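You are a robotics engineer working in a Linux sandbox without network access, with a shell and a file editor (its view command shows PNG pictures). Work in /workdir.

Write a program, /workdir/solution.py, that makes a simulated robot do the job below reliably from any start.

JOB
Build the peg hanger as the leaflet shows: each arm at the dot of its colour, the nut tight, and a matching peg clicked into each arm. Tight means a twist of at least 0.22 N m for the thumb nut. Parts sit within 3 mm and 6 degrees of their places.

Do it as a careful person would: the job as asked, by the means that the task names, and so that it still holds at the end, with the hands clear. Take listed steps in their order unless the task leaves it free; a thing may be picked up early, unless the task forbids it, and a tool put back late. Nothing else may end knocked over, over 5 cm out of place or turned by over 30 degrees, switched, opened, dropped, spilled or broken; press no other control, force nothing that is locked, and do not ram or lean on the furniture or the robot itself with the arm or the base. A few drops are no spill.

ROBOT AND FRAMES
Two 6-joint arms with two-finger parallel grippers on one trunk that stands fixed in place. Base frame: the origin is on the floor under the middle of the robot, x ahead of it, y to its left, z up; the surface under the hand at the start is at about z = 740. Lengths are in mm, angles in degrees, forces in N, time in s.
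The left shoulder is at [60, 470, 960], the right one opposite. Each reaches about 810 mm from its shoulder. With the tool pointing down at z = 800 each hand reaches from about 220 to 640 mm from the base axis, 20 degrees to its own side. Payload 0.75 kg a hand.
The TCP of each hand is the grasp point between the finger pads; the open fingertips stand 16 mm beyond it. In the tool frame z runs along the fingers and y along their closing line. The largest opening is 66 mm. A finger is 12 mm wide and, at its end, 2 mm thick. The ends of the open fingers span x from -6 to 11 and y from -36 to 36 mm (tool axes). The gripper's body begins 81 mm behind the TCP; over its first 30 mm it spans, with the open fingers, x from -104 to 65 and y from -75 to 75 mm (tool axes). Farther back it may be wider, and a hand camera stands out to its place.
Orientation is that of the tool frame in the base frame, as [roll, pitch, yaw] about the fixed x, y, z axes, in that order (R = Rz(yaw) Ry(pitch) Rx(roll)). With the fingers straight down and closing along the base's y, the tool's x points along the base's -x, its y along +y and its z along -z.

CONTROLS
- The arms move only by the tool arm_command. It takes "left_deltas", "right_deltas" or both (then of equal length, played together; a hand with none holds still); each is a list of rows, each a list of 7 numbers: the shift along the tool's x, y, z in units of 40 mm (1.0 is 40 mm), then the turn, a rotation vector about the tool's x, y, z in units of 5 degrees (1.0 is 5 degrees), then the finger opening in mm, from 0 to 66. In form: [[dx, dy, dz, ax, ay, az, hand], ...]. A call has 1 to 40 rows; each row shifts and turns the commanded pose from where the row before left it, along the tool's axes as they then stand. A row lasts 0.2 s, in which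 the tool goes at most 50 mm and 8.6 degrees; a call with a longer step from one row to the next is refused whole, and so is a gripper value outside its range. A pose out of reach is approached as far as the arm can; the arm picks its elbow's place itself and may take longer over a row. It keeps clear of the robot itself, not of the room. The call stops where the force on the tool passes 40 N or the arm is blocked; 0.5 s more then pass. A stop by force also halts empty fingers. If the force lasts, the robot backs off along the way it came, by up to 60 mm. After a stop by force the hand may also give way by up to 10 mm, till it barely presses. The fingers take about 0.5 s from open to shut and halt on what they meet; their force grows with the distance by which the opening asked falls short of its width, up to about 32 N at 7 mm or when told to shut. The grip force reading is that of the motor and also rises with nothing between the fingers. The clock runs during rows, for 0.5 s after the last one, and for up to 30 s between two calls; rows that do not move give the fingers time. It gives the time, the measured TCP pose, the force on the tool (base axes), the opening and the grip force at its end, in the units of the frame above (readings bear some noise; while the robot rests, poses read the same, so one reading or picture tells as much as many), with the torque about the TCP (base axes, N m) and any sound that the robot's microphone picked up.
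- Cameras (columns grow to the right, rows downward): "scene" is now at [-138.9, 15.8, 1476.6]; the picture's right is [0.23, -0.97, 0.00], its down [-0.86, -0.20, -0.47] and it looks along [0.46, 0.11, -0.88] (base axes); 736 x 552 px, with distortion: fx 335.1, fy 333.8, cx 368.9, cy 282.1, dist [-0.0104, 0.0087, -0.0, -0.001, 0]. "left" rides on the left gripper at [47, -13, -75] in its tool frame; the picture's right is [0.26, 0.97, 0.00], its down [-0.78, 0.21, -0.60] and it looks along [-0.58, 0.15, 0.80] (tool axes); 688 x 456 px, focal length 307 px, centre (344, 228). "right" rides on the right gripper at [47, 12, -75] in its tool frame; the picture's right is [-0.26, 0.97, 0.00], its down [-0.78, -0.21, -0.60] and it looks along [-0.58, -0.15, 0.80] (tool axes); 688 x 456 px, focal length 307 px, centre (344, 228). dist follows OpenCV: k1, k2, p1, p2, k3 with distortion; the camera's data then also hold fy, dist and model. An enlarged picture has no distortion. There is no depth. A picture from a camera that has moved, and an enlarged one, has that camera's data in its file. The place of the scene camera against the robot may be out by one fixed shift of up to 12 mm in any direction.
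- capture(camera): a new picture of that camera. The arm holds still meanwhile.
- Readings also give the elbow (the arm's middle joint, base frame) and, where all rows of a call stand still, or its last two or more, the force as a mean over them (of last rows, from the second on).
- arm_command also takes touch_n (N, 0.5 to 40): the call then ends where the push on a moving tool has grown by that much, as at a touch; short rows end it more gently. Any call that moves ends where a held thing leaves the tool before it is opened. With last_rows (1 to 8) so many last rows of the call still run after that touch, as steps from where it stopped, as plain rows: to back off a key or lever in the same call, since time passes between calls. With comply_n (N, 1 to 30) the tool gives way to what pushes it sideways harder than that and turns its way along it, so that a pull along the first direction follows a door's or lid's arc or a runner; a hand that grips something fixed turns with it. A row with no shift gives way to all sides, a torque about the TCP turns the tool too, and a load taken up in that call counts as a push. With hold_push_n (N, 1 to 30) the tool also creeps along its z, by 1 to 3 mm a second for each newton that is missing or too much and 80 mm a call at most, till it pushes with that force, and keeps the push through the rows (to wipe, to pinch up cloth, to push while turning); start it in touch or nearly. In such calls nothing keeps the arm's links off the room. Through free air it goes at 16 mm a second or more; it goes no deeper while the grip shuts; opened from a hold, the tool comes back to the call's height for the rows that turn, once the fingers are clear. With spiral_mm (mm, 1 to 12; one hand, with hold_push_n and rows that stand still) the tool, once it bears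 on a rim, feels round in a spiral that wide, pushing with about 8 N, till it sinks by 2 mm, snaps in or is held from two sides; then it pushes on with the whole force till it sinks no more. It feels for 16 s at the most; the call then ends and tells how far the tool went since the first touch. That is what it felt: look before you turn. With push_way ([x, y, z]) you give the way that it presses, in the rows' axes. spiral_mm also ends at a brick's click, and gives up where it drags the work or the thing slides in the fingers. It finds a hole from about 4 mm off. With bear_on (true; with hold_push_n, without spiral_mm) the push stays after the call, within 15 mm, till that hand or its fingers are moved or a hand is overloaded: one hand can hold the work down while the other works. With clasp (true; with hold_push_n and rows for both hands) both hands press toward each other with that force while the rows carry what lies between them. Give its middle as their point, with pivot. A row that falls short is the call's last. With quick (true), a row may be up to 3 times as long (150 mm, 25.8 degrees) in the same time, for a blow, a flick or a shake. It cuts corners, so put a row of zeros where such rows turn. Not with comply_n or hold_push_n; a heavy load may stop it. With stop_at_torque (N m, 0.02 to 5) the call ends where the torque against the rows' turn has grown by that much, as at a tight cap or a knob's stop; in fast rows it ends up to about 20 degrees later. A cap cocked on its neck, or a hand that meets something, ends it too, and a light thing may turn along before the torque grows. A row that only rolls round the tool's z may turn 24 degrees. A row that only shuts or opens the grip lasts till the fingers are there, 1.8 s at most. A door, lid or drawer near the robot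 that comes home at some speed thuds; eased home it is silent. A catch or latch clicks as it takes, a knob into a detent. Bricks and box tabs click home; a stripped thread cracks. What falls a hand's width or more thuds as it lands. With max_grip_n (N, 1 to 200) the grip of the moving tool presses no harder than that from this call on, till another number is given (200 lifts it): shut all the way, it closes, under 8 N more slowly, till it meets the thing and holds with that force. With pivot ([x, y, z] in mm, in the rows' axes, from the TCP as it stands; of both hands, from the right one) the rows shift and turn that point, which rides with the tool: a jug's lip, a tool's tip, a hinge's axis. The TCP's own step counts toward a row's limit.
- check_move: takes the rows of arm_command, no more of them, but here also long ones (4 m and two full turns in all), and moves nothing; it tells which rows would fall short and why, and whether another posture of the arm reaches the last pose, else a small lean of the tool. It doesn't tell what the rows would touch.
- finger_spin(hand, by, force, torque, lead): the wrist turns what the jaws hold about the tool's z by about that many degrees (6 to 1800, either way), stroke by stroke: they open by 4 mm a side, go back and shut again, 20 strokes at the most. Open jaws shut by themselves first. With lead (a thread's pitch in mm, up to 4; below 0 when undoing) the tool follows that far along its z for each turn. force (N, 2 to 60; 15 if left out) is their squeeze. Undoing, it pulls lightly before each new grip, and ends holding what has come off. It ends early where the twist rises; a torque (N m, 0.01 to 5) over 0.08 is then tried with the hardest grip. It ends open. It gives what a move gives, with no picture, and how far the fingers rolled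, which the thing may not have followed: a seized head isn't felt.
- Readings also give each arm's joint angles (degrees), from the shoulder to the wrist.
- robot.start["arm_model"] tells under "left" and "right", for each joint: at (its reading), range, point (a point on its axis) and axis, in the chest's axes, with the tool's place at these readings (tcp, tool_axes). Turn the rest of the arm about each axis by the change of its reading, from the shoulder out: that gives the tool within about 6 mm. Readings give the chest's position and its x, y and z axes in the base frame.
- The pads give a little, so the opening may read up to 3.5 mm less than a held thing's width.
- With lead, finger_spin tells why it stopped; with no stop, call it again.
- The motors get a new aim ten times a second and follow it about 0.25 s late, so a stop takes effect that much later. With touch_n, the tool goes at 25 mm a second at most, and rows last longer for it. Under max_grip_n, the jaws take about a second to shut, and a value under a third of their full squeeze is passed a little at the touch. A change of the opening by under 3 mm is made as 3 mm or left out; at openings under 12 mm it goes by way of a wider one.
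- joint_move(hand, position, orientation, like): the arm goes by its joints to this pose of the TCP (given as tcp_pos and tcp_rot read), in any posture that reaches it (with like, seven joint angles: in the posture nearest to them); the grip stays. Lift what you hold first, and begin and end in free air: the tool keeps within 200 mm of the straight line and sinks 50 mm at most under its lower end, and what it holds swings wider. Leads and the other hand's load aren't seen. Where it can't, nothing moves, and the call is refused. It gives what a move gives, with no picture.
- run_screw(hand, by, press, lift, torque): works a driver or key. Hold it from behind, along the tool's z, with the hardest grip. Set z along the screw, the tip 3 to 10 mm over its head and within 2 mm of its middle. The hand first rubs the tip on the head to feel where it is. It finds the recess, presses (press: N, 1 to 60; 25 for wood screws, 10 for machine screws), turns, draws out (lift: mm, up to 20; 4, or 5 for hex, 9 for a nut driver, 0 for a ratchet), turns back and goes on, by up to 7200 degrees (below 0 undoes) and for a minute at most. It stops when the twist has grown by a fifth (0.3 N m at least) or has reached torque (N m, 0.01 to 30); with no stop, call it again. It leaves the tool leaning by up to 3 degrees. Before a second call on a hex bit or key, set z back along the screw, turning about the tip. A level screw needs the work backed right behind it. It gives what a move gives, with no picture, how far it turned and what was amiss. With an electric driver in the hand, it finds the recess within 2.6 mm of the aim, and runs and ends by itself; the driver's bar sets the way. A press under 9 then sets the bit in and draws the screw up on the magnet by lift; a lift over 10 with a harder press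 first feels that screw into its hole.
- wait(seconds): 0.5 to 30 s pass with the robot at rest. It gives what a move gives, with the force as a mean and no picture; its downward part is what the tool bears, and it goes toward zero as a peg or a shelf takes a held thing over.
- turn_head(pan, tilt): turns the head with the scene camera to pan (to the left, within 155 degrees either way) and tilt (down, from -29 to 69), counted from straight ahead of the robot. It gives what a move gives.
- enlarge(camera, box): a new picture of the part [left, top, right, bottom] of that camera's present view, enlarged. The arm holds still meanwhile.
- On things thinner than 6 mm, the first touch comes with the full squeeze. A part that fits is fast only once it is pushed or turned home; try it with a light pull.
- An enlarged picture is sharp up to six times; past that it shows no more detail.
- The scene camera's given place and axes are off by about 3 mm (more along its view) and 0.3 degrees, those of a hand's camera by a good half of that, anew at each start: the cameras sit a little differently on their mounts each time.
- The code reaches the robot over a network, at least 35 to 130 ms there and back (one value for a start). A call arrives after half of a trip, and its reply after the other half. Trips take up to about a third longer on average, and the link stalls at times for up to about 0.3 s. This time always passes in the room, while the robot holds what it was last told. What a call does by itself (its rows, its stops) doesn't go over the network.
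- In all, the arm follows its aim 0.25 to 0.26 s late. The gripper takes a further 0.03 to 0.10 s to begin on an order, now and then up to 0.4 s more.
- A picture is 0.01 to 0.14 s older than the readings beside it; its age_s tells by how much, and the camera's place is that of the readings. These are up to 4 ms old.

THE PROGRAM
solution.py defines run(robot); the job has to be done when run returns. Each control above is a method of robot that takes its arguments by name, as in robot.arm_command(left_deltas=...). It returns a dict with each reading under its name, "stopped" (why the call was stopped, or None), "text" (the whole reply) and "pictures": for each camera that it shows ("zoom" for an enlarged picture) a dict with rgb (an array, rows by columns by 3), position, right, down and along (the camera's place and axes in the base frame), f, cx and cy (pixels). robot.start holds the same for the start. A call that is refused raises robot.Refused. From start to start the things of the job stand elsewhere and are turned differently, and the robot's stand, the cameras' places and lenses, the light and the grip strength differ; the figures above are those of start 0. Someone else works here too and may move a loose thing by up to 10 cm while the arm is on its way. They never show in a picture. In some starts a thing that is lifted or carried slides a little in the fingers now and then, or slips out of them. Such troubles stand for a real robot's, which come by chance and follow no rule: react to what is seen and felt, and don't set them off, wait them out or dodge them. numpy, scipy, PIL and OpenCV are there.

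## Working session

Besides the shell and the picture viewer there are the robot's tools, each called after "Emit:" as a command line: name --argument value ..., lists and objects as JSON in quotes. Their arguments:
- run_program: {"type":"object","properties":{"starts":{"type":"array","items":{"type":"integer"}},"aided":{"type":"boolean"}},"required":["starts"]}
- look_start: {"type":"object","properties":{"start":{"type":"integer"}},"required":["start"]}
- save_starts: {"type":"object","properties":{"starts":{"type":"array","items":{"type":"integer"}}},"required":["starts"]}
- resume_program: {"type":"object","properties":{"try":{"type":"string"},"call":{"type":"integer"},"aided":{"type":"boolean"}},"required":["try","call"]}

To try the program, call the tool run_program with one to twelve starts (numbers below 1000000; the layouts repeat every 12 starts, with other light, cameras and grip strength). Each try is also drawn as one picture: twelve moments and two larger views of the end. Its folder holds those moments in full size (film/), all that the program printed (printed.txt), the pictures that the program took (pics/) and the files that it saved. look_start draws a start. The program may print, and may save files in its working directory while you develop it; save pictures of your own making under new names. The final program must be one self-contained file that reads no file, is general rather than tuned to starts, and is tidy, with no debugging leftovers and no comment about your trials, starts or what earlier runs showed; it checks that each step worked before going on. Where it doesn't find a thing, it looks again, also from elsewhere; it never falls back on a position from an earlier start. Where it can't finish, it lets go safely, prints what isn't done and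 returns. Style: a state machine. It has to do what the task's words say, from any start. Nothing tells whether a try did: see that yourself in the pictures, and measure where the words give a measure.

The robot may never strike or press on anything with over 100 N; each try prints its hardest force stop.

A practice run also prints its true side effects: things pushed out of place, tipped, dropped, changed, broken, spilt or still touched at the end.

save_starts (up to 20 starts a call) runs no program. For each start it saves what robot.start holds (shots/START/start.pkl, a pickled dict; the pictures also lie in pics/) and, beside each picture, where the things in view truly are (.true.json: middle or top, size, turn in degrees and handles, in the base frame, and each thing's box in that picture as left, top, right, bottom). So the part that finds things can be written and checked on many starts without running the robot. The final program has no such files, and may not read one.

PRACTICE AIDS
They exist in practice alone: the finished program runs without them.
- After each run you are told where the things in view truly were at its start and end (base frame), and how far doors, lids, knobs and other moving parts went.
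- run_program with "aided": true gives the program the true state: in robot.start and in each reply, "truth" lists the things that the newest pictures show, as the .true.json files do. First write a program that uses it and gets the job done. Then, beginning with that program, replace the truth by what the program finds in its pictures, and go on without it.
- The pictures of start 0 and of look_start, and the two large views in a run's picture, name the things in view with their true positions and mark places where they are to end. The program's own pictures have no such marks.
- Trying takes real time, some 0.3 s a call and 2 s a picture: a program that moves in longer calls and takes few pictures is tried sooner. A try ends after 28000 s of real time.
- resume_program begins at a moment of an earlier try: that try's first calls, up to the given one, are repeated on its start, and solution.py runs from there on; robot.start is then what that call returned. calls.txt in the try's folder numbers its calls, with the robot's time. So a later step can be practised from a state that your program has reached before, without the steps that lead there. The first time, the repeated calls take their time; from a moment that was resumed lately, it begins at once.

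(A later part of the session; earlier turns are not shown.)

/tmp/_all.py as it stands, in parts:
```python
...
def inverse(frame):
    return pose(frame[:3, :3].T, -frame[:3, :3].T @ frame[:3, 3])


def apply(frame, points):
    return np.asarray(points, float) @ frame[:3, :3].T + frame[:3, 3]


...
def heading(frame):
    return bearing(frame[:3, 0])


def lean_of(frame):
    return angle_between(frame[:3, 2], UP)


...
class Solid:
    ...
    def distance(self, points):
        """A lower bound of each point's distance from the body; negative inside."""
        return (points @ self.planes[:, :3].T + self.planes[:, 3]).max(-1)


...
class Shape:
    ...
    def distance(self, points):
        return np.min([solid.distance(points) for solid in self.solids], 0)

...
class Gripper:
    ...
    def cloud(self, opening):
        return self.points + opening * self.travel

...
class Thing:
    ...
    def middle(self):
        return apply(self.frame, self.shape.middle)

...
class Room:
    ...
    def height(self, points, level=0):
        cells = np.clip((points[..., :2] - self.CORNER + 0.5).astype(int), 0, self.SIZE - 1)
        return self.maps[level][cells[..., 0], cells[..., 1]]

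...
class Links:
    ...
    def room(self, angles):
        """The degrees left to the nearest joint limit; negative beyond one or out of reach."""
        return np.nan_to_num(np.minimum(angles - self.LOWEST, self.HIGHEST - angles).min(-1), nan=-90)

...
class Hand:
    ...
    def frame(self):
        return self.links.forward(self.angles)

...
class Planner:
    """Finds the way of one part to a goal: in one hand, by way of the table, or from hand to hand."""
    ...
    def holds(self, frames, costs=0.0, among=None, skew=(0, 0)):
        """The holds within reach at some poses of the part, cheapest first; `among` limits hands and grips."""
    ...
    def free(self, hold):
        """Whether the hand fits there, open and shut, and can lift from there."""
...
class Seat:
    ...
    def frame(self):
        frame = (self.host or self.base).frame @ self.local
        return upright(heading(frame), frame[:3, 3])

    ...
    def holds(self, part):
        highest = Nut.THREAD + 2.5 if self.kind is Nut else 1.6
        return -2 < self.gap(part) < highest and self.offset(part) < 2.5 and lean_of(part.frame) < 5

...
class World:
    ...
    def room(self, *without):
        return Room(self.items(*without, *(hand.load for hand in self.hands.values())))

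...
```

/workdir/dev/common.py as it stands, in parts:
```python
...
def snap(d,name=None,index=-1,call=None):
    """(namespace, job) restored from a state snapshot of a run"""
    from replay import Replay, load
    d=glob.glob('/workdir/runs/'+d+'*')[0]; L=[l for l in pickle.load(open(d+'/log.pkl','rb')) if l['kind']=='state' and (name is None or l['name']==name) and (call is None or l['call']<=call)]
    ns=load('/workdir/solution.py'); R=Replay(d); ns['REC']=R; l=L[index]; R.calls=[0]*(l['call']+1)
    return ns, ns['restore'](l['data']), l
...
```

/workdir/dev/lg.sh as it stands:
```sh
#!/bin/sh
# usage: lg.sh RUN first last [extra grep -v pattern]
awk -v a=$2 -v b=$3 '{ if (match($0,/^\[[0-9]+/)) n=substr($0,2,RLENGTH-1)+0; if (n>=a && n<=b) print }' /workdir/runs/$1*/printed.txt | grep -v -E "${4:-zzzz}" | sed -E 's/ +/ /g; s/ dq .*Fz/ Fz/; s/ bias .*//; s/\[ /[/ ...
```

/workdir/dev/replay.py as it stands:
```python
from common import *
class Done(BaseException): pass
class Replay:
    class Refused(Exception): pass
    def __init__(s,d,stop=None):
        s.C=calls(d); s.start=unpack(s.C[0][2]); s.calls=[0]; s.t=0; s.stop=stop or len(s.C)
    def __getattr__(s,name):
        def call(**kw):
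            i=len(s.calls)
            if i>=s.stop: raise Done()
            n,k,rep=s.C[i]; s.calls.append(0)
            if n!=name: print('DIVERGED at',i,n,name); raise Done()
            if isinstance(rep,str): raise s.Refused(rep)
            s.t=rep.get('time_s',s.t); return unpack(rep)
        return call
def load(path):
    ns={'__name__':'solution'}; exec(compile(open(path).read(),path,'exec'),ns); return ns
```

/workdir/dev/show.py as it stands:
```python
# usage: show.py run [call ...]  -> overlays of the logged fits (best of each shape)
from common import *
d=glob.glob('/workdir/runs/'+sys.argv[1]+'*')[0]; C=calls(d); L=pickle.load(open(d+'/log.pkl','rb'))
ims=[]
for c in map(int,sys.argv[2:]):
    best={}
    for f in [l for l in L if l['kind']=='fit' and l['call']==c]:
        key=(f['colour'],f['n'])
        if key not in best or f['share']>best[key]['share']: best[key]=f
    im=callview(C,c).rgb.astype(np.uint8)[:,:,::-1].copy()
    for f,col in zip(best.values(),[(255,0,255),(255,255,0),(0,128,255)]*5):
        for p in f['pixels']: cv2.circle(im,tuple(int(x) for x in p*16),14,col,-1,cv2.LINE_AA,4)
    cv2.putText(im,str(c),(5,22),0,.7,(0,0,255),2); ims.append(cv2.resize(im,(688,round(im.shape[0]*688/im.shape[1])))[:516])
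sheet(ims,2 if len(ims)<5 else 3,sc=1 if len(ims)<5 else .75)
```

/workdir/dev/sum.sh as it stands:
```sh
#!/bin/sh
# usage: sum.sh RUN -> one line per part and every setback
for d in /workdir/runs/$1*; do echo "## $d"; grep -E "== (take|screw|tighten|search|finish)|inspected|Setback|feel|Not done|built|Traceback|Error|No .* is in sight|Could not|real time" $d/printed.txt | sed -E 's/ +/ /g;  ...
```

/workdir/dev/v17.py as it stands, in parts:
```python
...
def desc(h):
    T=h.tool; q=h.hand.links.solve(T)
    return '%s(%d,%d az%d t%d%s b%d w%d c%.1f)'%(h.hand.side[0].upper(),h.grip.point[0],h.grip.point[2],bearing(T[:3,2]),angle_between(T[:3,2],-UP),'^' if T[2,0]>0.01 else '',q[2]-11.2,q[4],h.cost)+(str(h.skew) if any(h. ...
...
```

```bash
cd /workdir/dev; cat > y1.py <<'E'
from common import *
from v17 import desc
import time
ns,job,l=snap('031_start26','choose'); print(l['call'])
globals().update({k:ns[k] for k in ('Planner','Room','Arm')})
w=job.world
part=[p for p in w.loose if p.name=='green arm'][0]; seat=w.seats[3]
P=Planner(job.hands,w.room(part),part,job.failed)
t=time.time()
for roll in (0,8,-8,16,-16,24,-24):
  for yaw in (0,14,-14,27,-27,40,-40,52,-52,64,-64):
    hs=[h for h in P.holds([part.frame],0,skew=(yaw,roll)) if P.free(h)]
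    if hs: print(len(hs),[desc(h) for h in hs[:3]])
print(time.time()-t)
E
python3 y1.py
```

```text
163
1 ['L(38,7 az-35 t30 b30 w41 c3.7)(-40, 8)']
1 ['L(53,7 az-48 t25^ b26 w51 c6.0)(0, 24)']
2 ['L(91,11 az-76 t36 b39 w49 c2.6)(14, 24)', 'L(91,11 az-81 t33 b31 w56 c4.5)(14, 24)']
3 ['L(91,11 az-68 t33 b43 w44 c1.9)(27, 24)', 'L(91,11 az-74 t31 b36 w51 c3.0)(27, 24)', 'L(91,11 az-78 t28 b28 w58 c5.3)(27, 24)']
1.1295223236083984
```

```bash
cd /workdir/dev; cat > y1.py <<'E'
from common import *
from v17 import desc
import time
ns,job,l=snap('031_start26','choose'); print(l['call'])
globals().update({k:ns[k] for k in ('Planner','Room','Arm')})
w=job.world
part=[p for p in w.loose if p.name=='green arm'][0]; seat=w.seats[3]
P=Planner(job.hands,w.room(part),part,job.failed)
t=time.time()
for roll in (0,8,16):
  for yaw in (-27,-40,-52,-64):
    for h in P.holds([part.frame],0,skew=(yaw,roll)):
        if h.grip.point[0]>60: continue
        g=h.hand.gripper; pts=apply(h.tool,g.cloud(h.opening)); c=pts[:,2]-np.r_[P.room.height(pts[:g.tips],0),P.room.height(pts[g.tips:],1)]
        d=part.shape.distance(apply(inverse(h.frame),pts))
        if c.min()>-30: print(desc(h),'clear',c.min().round(1),g.cloud(h.opening)[c.argmin()].round(),pts[c.argmin()].round(),'part',d.min().round(1),h.opening)
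E
python3 y1.py | head -70
```

```text
163
L(22,7 az-9 t39 b35 w32 c3.2)(-27, 0) clear -19.5 [ 20. -76. -72.] [595.  74. 803.] part 4.5 35.5
L(22,7 az-22 t40 b40 w25 c1.7)(-40, 0) clear -19.5 [ 20. -76. -72.] [583.  94. 803.] part 2.0 42.0
L(38,7 az-34 t40 b46 w22 c1.1)(-52, 0) clear -19.6 [ 20. -76. -72.] [561. 109. 803.] part 0.5 48.0
L(22,7 az-34 t40 b40 w25 c1.7)(-52, 0) clear -19.5 [ 20. -76. -72.] [576. 114. 803.] part 0.5 48.0
L(38,7 az-34 t30 b28 w43 c4.4)(-52, 0) clear -8.5 [ 20. -76. -72.] [569. 103. 814.] part 1.2 48.0
L(38,7 az-46 t40 b42 w28 c1.6)(-64, 0) clear -4.4 [14. 40. -8.] [673. 177. 758.] part -3.4 54.0
L(22,7 az-46 t50 b47 w20 c2.0)(-64, 0) clear -8.5 [14. 40. -8.] [687. 183. 754.] part -4.4 54.0
L(38,7 az-46 t60 b59 w21 c2.1)(-64, 0) clear -12.9 [14. 40. -8.] [672. 179. 750.] part -4.9 54.0
L(38,7 az-46 t50 b53 w18 c2.1)(-64, 0) clear -8.5 [14. 40. -8.] [672. 178. 754.] part -4.4 54.0
L(53,7 az-46 t60 b63 w21 c2.2)(-64, 0) clear -11.8 [-20. -76. -72.] [547. 122. 811.] part -6.9 54.0
L(22,7 az-46 t60 b54 w21 c2.2)(-64, 0) clear -12.9 [14. 40. -8.] [687. 184. 750.] part -4.9 54.0
L(38,7 az-46 t70 b61 w32 c2.3)(-64, 0) clear -24.6 [ 64.  -2. -70.] [589. 205. 719.] part -4.6 54.0
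L(53,7 az-46 t70 b65 w33 c2.3)(-64, 0) clear -24.6 [ 64.  -2. -70.] [575. 200. 719.] part -7.0 54.0
L(22,7 az-46 t70 b57 w31 c2.6)(-64, 0) clear -24.6 [ 64.  -2. -70.] [605. 210. 719.] part -4.6 54.0
L(53,7 az-46 t50 b57 w16 c2.7)(-64, 0) clear -24.1 [-22. -51. -34.] [594. 108. 799.] part -7.8 54.0
L(22,7 az-46 t40 b36 w32 c3.0)(-64, 0) clear -4.4 [14. 40. -8.] [689. 182. 758.] part -3.4 54.0
L(38,7 az-46 t30^ b29 w44 c5.4)(-64, 0) clear -3.0 [-12. -40.  -8.] [672. 179. 760.] part -3.4 54.0
L(22,7 az-18 t40 b40 w25 c1.9)(-27, 8) clear -8.5 [ 20. -76. -72.] [597.  82. 814.] part 5.7 36.3
L(38,7 az-22 t30 b31 w41 c3.8)(-27, 8) clear -27.4 [ 28. -46. -47.] [602. 103. 795.] part 6.7 36.3
L(22,7 az-15 t50 b50 w14 c3.9)(-27, 8) clear -21.1 [ 20. -76. -72.] [588.  82. 802.] part 4.1 36.3
L(22,7 az-22 t30^ b27 w42 c6.3)(-27, 8) clear -1.0 [-20.  76. -72.] [602.  83. 822.] part 5.3 36.3
L(38,7 az-31 t40 b47 w20 c1.0)(-40, 8) clear -8.5 [ 20. -76. -72.] [571.  97. 814.] part 3.8 42.8
L(22,7 az-31 t40 b41 w23 c1.4)(-40, 8) clear -8.5 [ 20. -76. -72.] [586. 102. 814.] part 3.8 42.8
L(38,7 az-35 t30 b30 w41 c3.7)(-40, 8) clear 0.3 [ 8. 23. 16.] [665. 155. 741.] part 5.0 42.8
L(53,7 az-43 t40 b49 w23 c0.9)(-52, 8) clear -8.6 [ 20. -76. -72.] [551. 111. 814.] part -0.8 48.8
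L(38,7 az-43 t40 b44 w25 c1.2)(-52, 8) clear -8.6 [ 20. -76. -72.] [565. 116. 814.] part 1.7 48.8
L(22,7 az-43 t40 b38 w29 c2.3)(-52, 8) clear -8.8 [14. 38. -8.] [678. 183. 754.] part 1.7 48.8
L(22,7 az-37 t70 b61 w28 c2.7)(-52, 8) clear -23.1 [ 64.  -2. -70.] [589. 190. 721.] part -4.5 48.8
L(53,7 az-47 t30 b34 w41 c2.9)(-52, 8) clear -0.1 [ 8. 26. 16.] [657. 152. 741.] part 1.8 48.8
L(22,7 az-40 t50 b50 w14 c3.6)(-52, 8) clear -12.8 [14. 38. -8.] [677. 183. 750.] part 0.2 48.8
L(22,7 az-38 t60 b57 w15 c3.7)(-52, 8) clear -17.1 [14. 38. -8.] [676. 183. 746.] part -1.0 48.8
L(38,7 az-47 t30 b26 w46 c5.6)(-52, 8) clear -0.1 [ 8. 26. 16.] [671. 156. 741.] part 3.1 48.8
L(53,7 az-52 t50 b54 w23 c1.3)(-64, 8) clear -1.5 [ 8. 29. 16.] [665. 150. 739.] part -4.6 54.8
L(38,7 az-52 t50 b49 w25 c1.5)(-64, 8) clear -13.3 [14. 41. -8.] [673. 179. 749.] part -1.9 54.8
L(53,7 az-55 t40 b44 w32 c1.5)(-64, 8) clear -1.1 [ 8. 29. 16.] [664. 150. 740.] part -2.7 54.8
L(38,7 az-50 t60 b56 w25 c1.7)(-64, 8) clear -17.5 [14. 41. -8.] [672. 179. 745.] part -3.0 54.8
L(53,7 az-50 t60 b61 w25 c1.7)(-64, 8) clear -5.4 [ 64.  -2. -70.] [572. 202. 739.] part -6.0 54.8
L(22,7 az-50 t60 b51 w26 c2.0)(-64, 8) clear -17.5 [14. 41. -8.] [687. 184. 745.] part -3.0 54.8
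L(53,7 az-49 t70 b64 w35 c2.1)(-64, 8) clear -23.1 [ 64.  -2. -70.] [572. 197. 721.] part -8.1 54.8
L(22,7 az-52 t50 b44 w27 c2.2)(-64, 8) clear -13.3 [14. 41. -8.] [688. 184. 749.] part -1.9 54.8
L(38,7 az-49 t70 b60 w34 c2.2)(-64, 8) clear -23.1 [ 64.  -2. -70.] [587. 202. 721.] part -4.1 54.8
L(38,7 az-55 t40 b38 w35 c2.6)(-64, 8) clear -9.2 [14. 41. -8.] [674. 178. 753.] part -0.7 54.8
L(22,7 az-49 t70 b55 w33 c2.7)(-64, 8) clear -23.1 [ 64.  -2. -70.] [602. 207. 721.] part -4.1 54.8
L(53,7 az-59 t30^ b30 w47 c5.0)(-64, 8) clear -0.5 [ -2. -29.  16.] [664. 151. 741.] part -2.8 54.8
L(22,7 az-55 t40 b30 w39 c5.1)(-64, 8) clear -9.2 [14. 41. -8.] [690. 183. 753.] part -0.7 54.8
L(53,7 az-59 t30 b26 w50 c5.7)(-64, 8) clear -0.5 [ 8. 29. 16.] [664. 151. 741.] part -2.2 54.8
L(53,7 az-34 t33 b42 w32 c1.3)(-27, 16) clear -25.8 [ 24. -44. -40.] [596. 104. 797.] part 7.4 37.1
L(22,7 az-27 t42 b44 w19 c1.5)(-27, 16) clear -1.5 [ 8. 21. 16.] [675. 157. 739.] part 5.8 37.1
L(38,7 az-34 t33 b36 w35 c2.3)(-27, 16) clear -1.0 [ 8. 21. 16.] [659. 152. 740.] part 7.4 37.1
L(22,7 az-34 t33 b29 w39 c4.6)(-27, 16) clear -1.0 [ 8. 21. 16.] [675. 157. 740.] part 5.5 37.1
L(38,7 az-40 t42 b48 w20 c1.2)(-40, 16) clear -2.4 [ 8. 24. 16.] [665. 154. 739.] part 6.1 43.6
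L(22,7 az-40 t42 b42 w23 c1.6)(-40, 16) clear -12.5 [14. 35. -8.] [668. 181. 750.] part 5.0 43.6
L(53,7 az-47 t33 b38 w37 c1.8)(-40, 16) clear -20.4 [ 28. -49. -47.] [583. 115. 802.] part 7.0 43.6
L(38,7 az-47 t33 b32 w40 c3.5)(-40, 16) clear -1.9 [ 8. 24. 16.] [665. 155. 739.] part 7.0 43.6
L(53,7 az-52 t42 b48 w27 c1.1)(-52, 16) clear -3.2 [ 8. 27. 16.] [657. 151. 738.] part 3.3 49.6
L(38,7 az-52 t42 b42 w30 c1.7)(-52, 16) clear -3.2 [ 8. 27. 16.] [671. 155. 738.] part 4.6 49.6
L(22,7 az-47 t51 b48 w20 c1.8)(-52, 16) clear -17.3 [14. 38. -8.] [677. 183. 745.] part 3.4 49.6
L(38,7 az-47 t51 b54 w19 c1.9)(-52, 16) clear -4.6 [ -0.  40. -12.] [670. 180. 758.] part 3.4 49.6
L(38,7 az-43 t61 b61 w20 c2.2)(-52, 16) clear -24.6 [ 20. -76. -72.] [554. 126. 798.] part 1.7 49.6
L(53,7 az-43 t61 b65 w21 c2.2)(-52, 16) clear -24.6 [ 20. -76. -72.] [540. 122. 798.] part -1.1 49.6
L(53,7 az-47 t51 b58 w17 c2.2)(-52, 16) clear -11.1 [ 20. -76. -72.] [547. 121. 812.] part 1.5 49.6
L(22,7 az-43 t61 b56 w20 c2.2)(-52, 16) clear -21.4 [14. 38. -8.] [675. 183. 741.] part 1.7 49.6
L(22,7 az-39 t70 b60 w29 c2.4)(-52, 16) clear -25.6 [14. 38. -8.] [675. 182. 737.] part 0.2 49.6
L(22,7 az-52 t42 b35 w34 c3.3)(-52, 16) clear -13.3 [14. 38. -8.] [679. 183. 749.] part 2.9 49.6
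L(53,7 az-59 t33 b31 w45 c3.9)(-52, 16) clear -2.7 [ 8. 27. 16.] [657. 151. 738.] part 5.2 49.6
L(53,7 az-59 t51 b51 w30 c1.3)(-64, 16) clear -4.5 [ 8. 30. 16.] [664. 149. 736.] part -1.0 55.6
L(53,7 az-55 t61 b58 w30 c1.6)(-64, 16) clear -4.8 [ 8. 30. 16.] [664. 148. 736.] part -2.2 55.6
L(38,7 az-55 t61 b54 w30 c1.7)(-64, 16) clear -22.3 [14. 41. -8.] [672. 179. 740.] part 0.8 55.6
L(38,7 az-59 t51 b46 w32 c1.9)(-64, 16) clear -18.1 [14. 41. -8.] [673. 179. 745.] part 1.9 55.6
```

```bash
cd /workdir/dev; sh sum.sh 031_start34 | head -24; sh lg.sh 031_start34 150 175 follow | head -40; sh lg.sh 031_start34 279 300 follow| head -30
```

```text
## /workdir/runs/031_start34

[31 47s 90r] green arm 0 L(53,7 -157 t0 b75) L(53,7 -60 t0 b57) R(3,12 119 t58 b81) R(3,12 0 t58 b27)
[46 74s 139r] green arm 0 R(3,12 119 t58 b81) R(3,12 0 t58 b27)  -> gap -0.12 off 0.13
[72 102s 215r] red arm -89 L(53,7 -15 t0 b66) L(53,7 -59 t0 b73) R(53,7 120 t49 b64) R(53,7 90 t49 b44)
[87 127s 261r] red arm -89 R(53,7 120 t49 b64) R(53,7 90 t49 b44)  -> gap 0.05 off 0.6
[114 153s 327r] red arm 92 L(53,7 -71 t50 b45) L(53,7 59 t49 b78) L(53,7 -120 t49 b82) L(53,7 -88 t49 b47)
[128 176s 372r] red arm 92 L(53,7 -120 t49 b82) L(53,7 -88 t49 b47)  -> gap -0.11 off 0.47
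[153 205s 444r] green arm -179 L(91,11 -33 t26 b43) L(91,11 -70 t15 b61) R(53,7 -40 t40 b55) R(53,7 0 t40 b48)
Setback: the green arm is not where it was
[159 214s 464r] green arm -179 L(53,7 25 t50 b38) L(53,7 0 t49 b50) feel  -> gap -0.08 off 0.5
[186 248s 554r] yellow arm -44 L(66,7 -26 t20 b72) L(66,7 39 t20 b94) L(3,12 -140 t48 b57) L(3,12 -44 t48 b41)
[200 268s 595r] yellow arm -44 L(3,12 -140 t48 b57) L(3,12 -44 t48 b41) feel  -> gap 0.11 off 0.22
[227 306s 703r] blue arm 46 L(53,7 -112 t0 b70) L(53,7 20 t0 b66) R(3,12 20 t48 b49) R(3,12 45 t48 b43)
[242 330s 748r] blue arm 46 R(3,12 20 t48 b49) R(3,12 45 t48 b43)  -> gap -0.05 off 0.51
[269 358s 828r] blue arm -133 L(91,11 -21 t44 b36) L(91,11 -30 t34 b59) R(53,7 -60 t29 b66) R(53,7 46 t29 b64)
[282 384s 880r] blue arm -133 R(53,7 -60 t29 b66) R(53,7 46 t29 b64)
Setback: the blue arm is not where it was
[288 396s 904r] blue arm -133 R(53,7 -84 t20 b69) R(53,7 46 t19 b50)  -> gap -0.1 off 0.46
[319 432s 990r] yellow arm 136 L(53,7 53 t30 b36) L(53,7 -43 t29 b63)  -> gap -0.1 off 0.4
[351 466s 1080r] dark disc 0 L(0,6 -60 t39 b35) L(0,6 -52 t40 b41)  -> gap -0.27 off 1.17
[381 499s 1160r] teal nut 4 R(0,9 88 t45 b123) R(0,9 71 t45 b39)  -> gap 9.3 off 0.41
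[407 524s 1227r] == screw
[465 700s 2019r] == tighten  -> gap 0.49 off 0.99
[150 205s 439r] == check
[151 205s 441r] fit s hub 40 0.99 111 [0.44 0.07 0. 0.01 0. -1.05]
[152 205s 442r] fit l hub 40 0.99 98 [0.25 -0.58 -0.18 0.05 -0.04 -0.11]
[153 205s 443r] fit r hub 40 1.0 95 [0.32 0.28 -0.16 -0.03 -0.02 -0. ]
[153 205s 443r] fit s+l+r red 128 0.94 391 [0.24 -0.49 -0.1 -0.82 0.15 1.27]
[153 205s 443r] inspected True red arm gap -0.11 off 0.47 turn [-0.82 0.15 1.27]
[153 205s 443r] == choose
[153 205s 444r] == take green arm -179 L(91,11 az-33 t26 b43) L(91,11 az-70 t15 b61) R(53,7 az-40 t40 b55) R(53,7 az0 t40 b48)
[155 210s 453r] fit l green 128 0.0 0 [0. 0. 0. 0. 0. 0.]
Setback: the green arm is not where it was
[155 210s 453r] == recover
[157 214s 461r] == survey
[159 214s 464r] == choose
[159 214s 464r] == take green arm -179 L(53,7 az25 t50 b38) L(53,7 az0 t49 b50)
[161 220s 473r] fit l green 128 0.79 99 [-3. -0.13 -0.72 0.35 0.31 -0.19]
[163 222s 478r] nudge [0.57 -1.78 1.46 -0.51 -0.41 0.01] Fz 3.3 
[164 223s 479r] nudge [0.3 -0.36 0.03 -0.25 -0.05 -0.27] Fz 4.8 
[165 224s 481r] fingers 0 9.0 [0.55 0.63 -1.28 0.23 0.04 -0.06] -0.22
[165 224s 481r] == insert
[167 229s 495r] fit s hub 40 0.0 0 [0. 0. 0. 0. 0. 0.]
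[168 229s 496r] fit r hub 40 1.0 98 [0.24 -0.04 0.06 -0.02 -0.02 -0.01]
[168 229s 496r] fit s+r green 128 0.96 134 [1.16 -0.44 -0.42 0.3 0.01 -0.03]
[168 229s 496r] located tip [1.47 -1.54 30.24] turn [0.26 -0.17 -0.04]
[170 231s 501r] nudge [-0.2 -1.23 0.37 -0.14 0.09 -0.19] Fz 3.2 
[171 231s 503r] fit s hub 40 0.0 0 [0. 0. 0. 0. 0. 0.]
[172 231s 504r] fit r hub 40 1.0 91 [0.31 0.09 -0.03 -0.05 -0.05 0.02]
[172 231s 504r] fit s+r green 128 0.96 131 [-0.62 -0.07 1.22 -0.05 0.19 -0.24]
[172 231s 504r] located tip [-0.41 1.14 20.57] turn [0.09 0.1 -0.43]
[173 232s 506r] nudge [0.22 -0.11 -0.91 0.22 -0.17 -0.05] Fz 2.6 
[174 233s 509r] nudge! [0.68 -0.69 3.72 -0.3 0.03 0.06] Fz 3.0 
[175 234s 512r] nudge! [1.03 -0.4 5.44 -0.67 -0.12 0.4 ] Fz 4.6 
[279 376s 866r] nudge! [0.7 -0.6 4.49 -0.09 -0.23 -0.19] Fz 8.3 
[280 378s 870r] fingers 30.9 30.8 [-0.01 -0.03 -0.1 -0.13 0.13 0.13] -0.06
[282 384s 880r] == take blue arm -133 R(53,7 az-60 t29 b66) R(53,7 az46 t29 b64)
[284 390s 890r] fit r blue 128 0.25 28 [5.74 -2.48 0.78 2.22 -0.62 1.7 ]
Setback: the blue arm is not where it was
[284 390s 890r] == recover
[286 396s 901r] == survey
[288 396s 904r] == choose
[288 396s 904r] == take blue arm -133 R(53,7 az-84 t20 b69) R(53,7 az46 t19 b50)
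[290 403s 916r] fit r blue 128 0.86 102 [6.37 5.17 2.05 0.2 0.16 -5.26]
[292 406s 919r] nudge [0.02 1.09 1.79 0.52 -0.27 0.11] Fz 1.7 
[293 407s 920r] nudge [0.14 -0.87 -1.06 0.36 -0.04 0.02] Fz 3.8 
[294 407s 922r] nudge [-1.46 -1.98 -3.27 -0.3 -0.19 0.06] Fz 2.1 
[295 408s 923r] nudge [-1.95 -2.21 -0.93 -0.67 0.19 0.18] Fz 1.7 
[296 409s 925r] nudge [1.14 2.08 1. 0.16 -0.09 0.04] Fz 2.1 
[297 410s 927r] fingers 0 9.0 [-0.01 0.4 -0.12 0.1 -0. -0.01] -0.01
[297 410s 927r] == insert
[299 416s 944r] fit s hub 40 0.94 74 [-0.07 -0.07 -0. 0. -0. 0.16]
[300 416s 946r] fit l hub 40 1.0 90 [0.39 -0.34 -0.04 0.09 -0.07 -0.13]
[300 416s 946r] fit s+l blue 128 0.95 207 [-1.73 -0.45 9.49 -0.75 6.47 0.46]
[300 416s 946r] located tip [-2.02 -2.64 39.92] turn [-0.54 6.52 0.35]
```

```bash
cd /workdir/dev; cat > y2.py <<'E'
from common import *
for call in (153,159,282,288):
    ns,job,l=snap('031_start34','take',call=call); p=job.part
    print(l['call'],p.name,p.middle.round(),round(heading(p.frame)),round(lean_of(p.frame)))
E
python3 y2.py; python3 show.py 031_start34 155 284 290
```

```text
153 green arm [675. 180. 749.] -154 0
159 green arm [686. 236. 749.] -154 0
282 blue arm [ 361. -121.  749.] 120 0
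288 blue arm [ 347. -132.  749.] 95 0
```

View /workdir/m1.png

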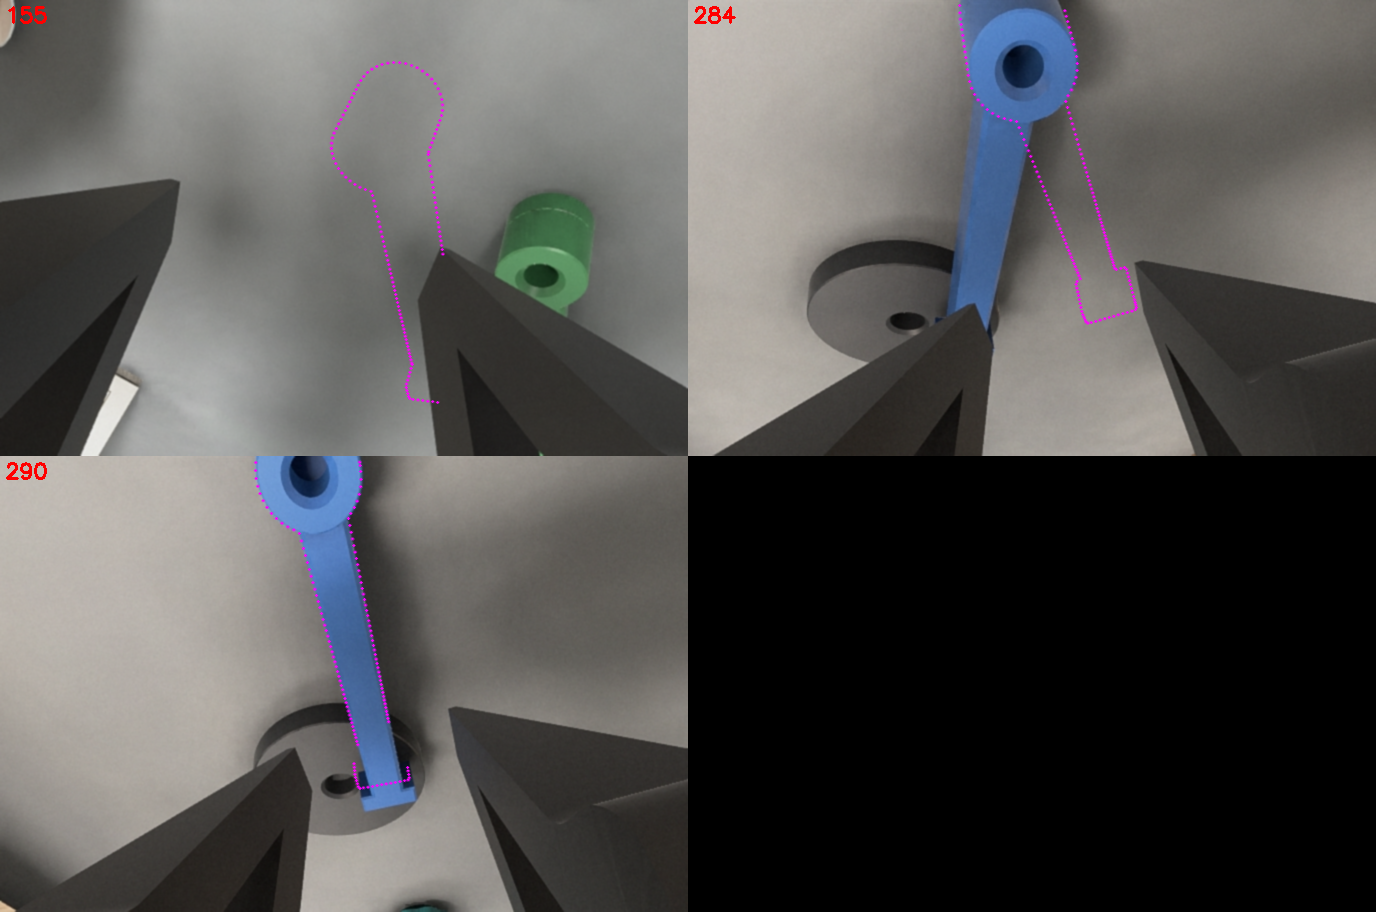

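```bash
cd /workdir/dev; sh lg.sh 031_start32 233 243 | head -20; cat > y2.py <<'E'
from common import *
ns,job,l=snap('031_start32','insert'); p=job.part; w=job.world; H=job.holds[1].hand
print(l['call'],p.name,p.middle.round(),round(heading(p.frame)),w.hub.frame[:3,3].round())
room=w.room()
cloud=np.vstack([H.gripper.cloud(H.width),apply(H.hold,p.points)])
for f in [H.frame]+job.leave:
    pts=apply(f,cloud)
    for lv in (0,1,2):
        c=pts[:,2]-room.height(pts,lv); print(f[:3,3].round(),lv,c.min().round(1),cloud[c.argmin()].round(),pts[c.argmin()].round(),end=' | ')
    print()
E
python3 y2.py
```

```text
[233 294s 695r] fit r hub 40 0.98 98 [0.28 0.21 -0.24 -0.07 -0.05 -0.02]
[233 294s 695r] fit s+l+r green 128 0.85 398 [-0.49 -0.52 -0.06 -1.07 0.21 -0.29]
[233 294s 695r] inspected True green arm gap -0.08 off 0.72 turn [-1.07 0.21 -0.29]
[233 294s 695r] == choose
[233 294s 695r] == take yellow arm -45 L(3,12 az-8 t44 b104) L(3,12 az-45 t43 b47)
[234 301s 704r] follow 21 [-2.97 2.16 -1.31 0.17 0.51 -0.07]
[235 301s 705r] fit l yellow 128 0.91 146 [-0.2 0.2 0.23 -0.31 0.37 -0.31]
[236 302s 708r] follow 4 [-1.97 -0.04 -0.58 -0.22 0.22 -0.14]
[237 303s 709r] nudge [0.67 -0.08 0.3 0.14 0.1 0.22] Fz 3.8 
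[238 304s 710r] nudge [0.78 -1.06 1.43 0.2 -0.03 -0.05] Fz 4.3 
[239 305s 712r] nudge [-0.11 -1.12 -0.63 0.14 0.39 -0.16] Fz 3.4 
[240 306s 713r] nudge [-0.01 0.62 -1.3 0.5 0.32 0.53] Fz 4.5 
[241 306s 715r] nudge [-0.03 0.32 -1.25 0.37 0.35 0.81] Fz 3.7 
[242 307s 717r] fingers 0 15.8 [0.25 -0.32 0.84 0.35 -0.59 0.09] -0.11
[242 307s 717r] == insert
Setback: the left hand has no clear way
[242 307s 717r] == recover
Setback: the left hand has no clear way
[242 307s 717r] == recover
Setback: the left hand has no clear way
242 yellow arm [523. 193. 749.] -8 [576.  45. 833.]
[469. 200. 766.] 0 -1.4 [-56.  -6.  89.] [569. 181. 740.] | [469. 200. 766.] 1 -4.4 [-56.  -6.  89.] [569. 181. 740.] | [469. 200. 766.] 2 -111.6 [-56.  -6.  89.] [569. 181. 740.] | 
[469. 200. 771.] 0 3.6 [-56.  -6.  89.] [569. 181. 745.] | [469. 200. 771.] 1 0.6 [-56.  -6.  89.] [569. 181. 745.] | [469. 200. 771.] 2 -106.6 [-56.  -6.  89.] [569. 181. 745.] | 
[469. 200. 778.] 0 10.6 [-56.  -6.  89.] [569. 181. 752.] | [469. 200. 778.] 1 7.6 [-56.  -6.  89.] [569. 181. 752.] | [469. 200. 778.] 2 -99.6 [-56.  -6.  89.] [569. 181. 752.] | 
[469. 200. 792.] 0 24.6 [-56.  -6.  89.] [569. 181. 766.] | [469. 200. 792.] 1 21.6 [-56.  -6.  89.] [569. 181. 766.] | [469. 200. 792.] 2 -85.6 [-56.  -6.  89.] [569. 181. 766.] | 
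[468. 212. 792.] 0 24.6 [-56.  -6.  89.] [568. 192. 766.] | [468. 212. 792.] 1 21.6 [-56.  -6.  89.] [568. 192. 766.] | [468. 212. 792.] 2 11.6 [-56.  -6.  89.] [568. 192. 766.] | 
[468. 212. 811.] 0 43.6 [-56.  -6.  89.] [568. 192. 785.] | [468. 212. 811.] 1 40.6 [-56.  -6.  89.] [568. 192. 785.] | [468. 212. 811.] 2 30.6 [-56.  -6.  89.] [568. 192. 785.] | 
```

```bash
cd /workdir/dev; cat > y2.py <<'E'
from common import *
from v17 import desc
for run in ('031_start34','031_start25','031_start32'):
  d=glob.glob('/workdir/runs/'+run)[0]
  for l in pickle.load(open(d+'/log.pkl','rb')):
    if l['kind']=='state' and l['name']=='take' and l['call']<350:
        ns,job,l=snap(run,'take',call=l['call'])
        if any(job.holds[0].skew) or not job.holds[0].grip.precise: print(run,l['call'],job.part.name,[desc(h) for h in job.holds])
E
python3 y2.py; cat rec.py replay.py ed.py; cat ../src/45_eyes.py
```

```text
031_start34 153 green arm ['L(91,11 az-33 t26 b43 w39 c4.1)(0, 16)', 'L(91,11 az-70 t15 b61 w43 c0.1)', 'R(53,7 az-40 t40 b55 w76 c1.2)', 'R(53,7 az0 t40 b48 w53 c1.4)']
031_start34 269 blue arm ['L(91,11 az-21 t44 b36 w24 c8.2)(27, -16)', 'L(91,11 az-30 t34 b59 w35 c0.8)', 'R(53,7 az-60 t29 b66 w72 c1.1)', 'R(53,7 az46 t29 b64 w33 c0.1)']
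031_start32 189 green arm ['L(91,11 az-42 t47 b48 w31 c1.5)', 'L(91,11 az84 t48 b59 w91 c1.2)', 'L(53,7 az39 t29 b94 w45 c1.2)', 'L(53,7 az0 t29 b52 w52 c0.9)']

# ---- development recorder
import pickle as _pickle, time as _time
np.set_printoptions(precision=2, suppress=True, linewidth=200)
LOG = []; _T0 = _time.time()
class Recorder:
    def __init__(s, robot):
        s.r = robot; s.Refused = robot.Refused; s.start = robot.start; s.calls = [('start', {}, s.pack(robot.start))]; s.t = 0
    def pack(s, rep):
        rep = dict(rep)
        if rep.get('pictures'):
            rep['pictures'] = {k: dict(p, rgb=cv2.imencode('.png', np.ascontiguousarray(p['rgb']))[1]) for k, p in rep['pictures'].items()}
        return rep
    def __getattr__(s, name):
        def call(**kw):
            try: rep = getattr(s.r, name)(**kw)
            except s.r.Refused as e:
                s.calls.append((name, kw, 'REFUSED ' + str(e))); raise
            s.calls.append((name, kw, s.pack(rep))); s.t = rep.get('time_s', s.t)
            return rep
        return call
def note(*a):
    print('[%d %.0fs %.0fr]' % (len(REC.calls) - 1, REC.t, _time.time() - _T0), *[x.round(2) if isinstance(x, np.ndarray) else round(float(x), 2) if isinstance(x, (float, np.floating)) else x for x in a])
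_run = run
def run(robot):
    global REC
    if type(robot).__name__ in ('Replay', 'Fake'):
        REC = robot
        return _run(robot)
    REC = Recorder(robot); t0 = _time.time()
    try: _run(REC)
    finally:
        _pickle.dump(REC.calls, open('calls.pkl', 'wb')); _pickle.dump(LOG, open('log.pkl', 'wb'))
        print('real time', round(_time.time() - t0))
from common import *
class Done(BaseException): pass
class Replay:
    class Refused(Exception): pass
    def __init__(s,d,stop=None):
        s.C=calls(d); s.start=unpack(s.C[0][2]); s.calls=[0]; s.t=0; s.stop=stop or len(s.C)
    def __getattr__(s,name):
        def call(**kw):
            i=len(s.calls)
            if i>=s.stop: raise Done()
            n,k,rep=s.C[i]; s.calls.append(0)
            if n!=name: print('DIVERGED at',i,n,name); raise Done()
            if isinstance(rep,str): raise s.Refused(rep)
            s.t=rep.get('time_s',s.t); return unpack(rep)
        return call
def load(path):
    ns={'__name__':'solution'}; exec(compile(open(path).read(),path,'exec'),ns); return ns
import glob
def sub(*args):
    """sub([path,] old, new): replace the one occurrence, searching all of src unless a path is given"""
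    a,b=args[-2:]
    files=[args[0]] if len(args)==3 and '/' in args[0] else glob.glob('/workdir/src/[0-9]*.py')
    hits=[f for f in files for _ in range(open(f).read().count(a))]
    if len(hits)!=1: print('!! FAILED',len(hits),a[:110]); return
    s=open(hits[0]).read(); open(hits[0],'w').write(s.replace(a,b))


# ---------------------------------------------------------------- cameras and their calibration

class Eyes:
    """Takes pictures with calibrated camera poses. All cameras are calibrated together on views of the hub."""

    CAMERAS = ("scene", "left", "right")

    def __init__(self, robot, hands):
        self.robot, self.hands = robot, hands
        self.mounts = {camera: np.eye(4) for camera in self.CAMERAS}
        self.lenses = {camera: View(robot.start["pictures"][camera]) for camera in self.CAMERAS}
        self.seats = {side: inverse(hand.frame) @ self.lenses[side].frame for side, hand in hands.items()}
        self.sightings, self.known = [], np.zeros((7, 6))

    def place(self, camera, given, reading):
        correction = self.hands[camera].correction(reading) if camera in self.hands else np.eye(4)
        return correction @ given @ self.mounts[camera]

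    def view(self, camera, picture):
        view = View(picture)
        view.camera, view.given = camera, view.frame
        view.reading = self.hands[camera].reading if camera in self.hands else None
        view.frame = self.place(camera, view.given, view.reading)
        return view

    def seat(self, side):
        """A hand camera's pose in its tool frame."""
        return self.seats[side] @ self.mounts[side]

    def capture(self, camera):
        self.lenses[camera] = self.view(camera, self.robot.capture(camera=camera)["pictures"][camera])
        return self.lenses[camera]

    def outlook(self, camera, tool=None):
        """The whole view that a camera has now, or would have at a tool pose, without taking a picture."""
        lens = copy.copy(self.lenses[camera])
        if camera in self.hands:
            lens.frame = (self.hands[camera].frame if tool is None else tool) @ self.seat(camera)
        else:
            lens.frame = self.place(camera, lens.given, None)
        return lens

    def zoom(self, camera, points, margin):
        """An enlarged picture that shows the points and a margin in millimetres round them."""
        lens = self.outlook(camera)
        size = np.array([lens.width, lens.height], float)
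        pixels = np.clip(lens.pixels(points), 0, size)
        low, high = pixels.min(0), pixels.max(0)
        half = size * np.clip(((high - low + 2 * margin * lens.scale(points.mean(0))) / size).max(), 1 / 6, 1) / 2
        middle = np.clip((low + high) / 2, half, size - half)
        reply = self.robot.enlarge(camera=camera, box=np.r_[middle - half, middle + half].round(1).tolist())
        return self.view(camera, reply["pictures"]["zoom"])

    def calibrate(self, view, fit, hub):
        """Add a sighting of the hub and solve for all offsets again. Returns the hub's pose."""
        weight = np.linalg.cholesky(np.linalg.inv(fit.covariance + np.diag(np.repeat([0.2, 0.03], 3) ** 2))).T
        self.sightings.append((view.camera, view.given, view.reading, inverse(view.frame) @ fit.frame, weight))
        level = upright(heading(hub), (hub[0, 3], hub[1, 3], HUB_TOP))
        joints, mount = [0.6, 0.6, 0.6, 2, 2, 2], [1.2, 1.2, 2.5, 0.17, 0.17, 0.17]
        spread = np.array([joints, joints, [2.5] * 6, [7, 7, 7, 0.3, 0.3, 0.3], mount, mount, [99, 99, 0.2, 0.1, 0.1, 99]])

        def misses(values):
            self.known = values.reshape(7, 6).copy()
            for hand, offsets, shift in zip(self.hands.values(), self.known, self.known[2].reshape(2, 3)):
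                hand.offsets, hand.links.shoulder = offsets, hand.model.shoulder + shift
            self.mounts = dict(zip(self.CAMERAS, map(untwist, self.known[3:6])))
            return np.concatenate([values / spread.ravel()] + [
                weight @ twist(inverse(self.place(camera, given, reading) @ seen) @ level @ untwist(self.known[6]))
                for camera, given, reading, seen, weight in self.sightings])

        values = np.r_[self.known[:6].ravel(), twist(inverse(level) @ hub)]
        miss = misses(values)
        slopes = np.column_stack([(misses(values + step) - miss) * 100 for step in np.eye(len(values)) * 0.01])
        for _ in range(3):
            values = values - np.linalg.lstsq(slopes, misses(values), rcond=None)[0]
        misses(values)
        return level @ untwist(self.known[6])
```

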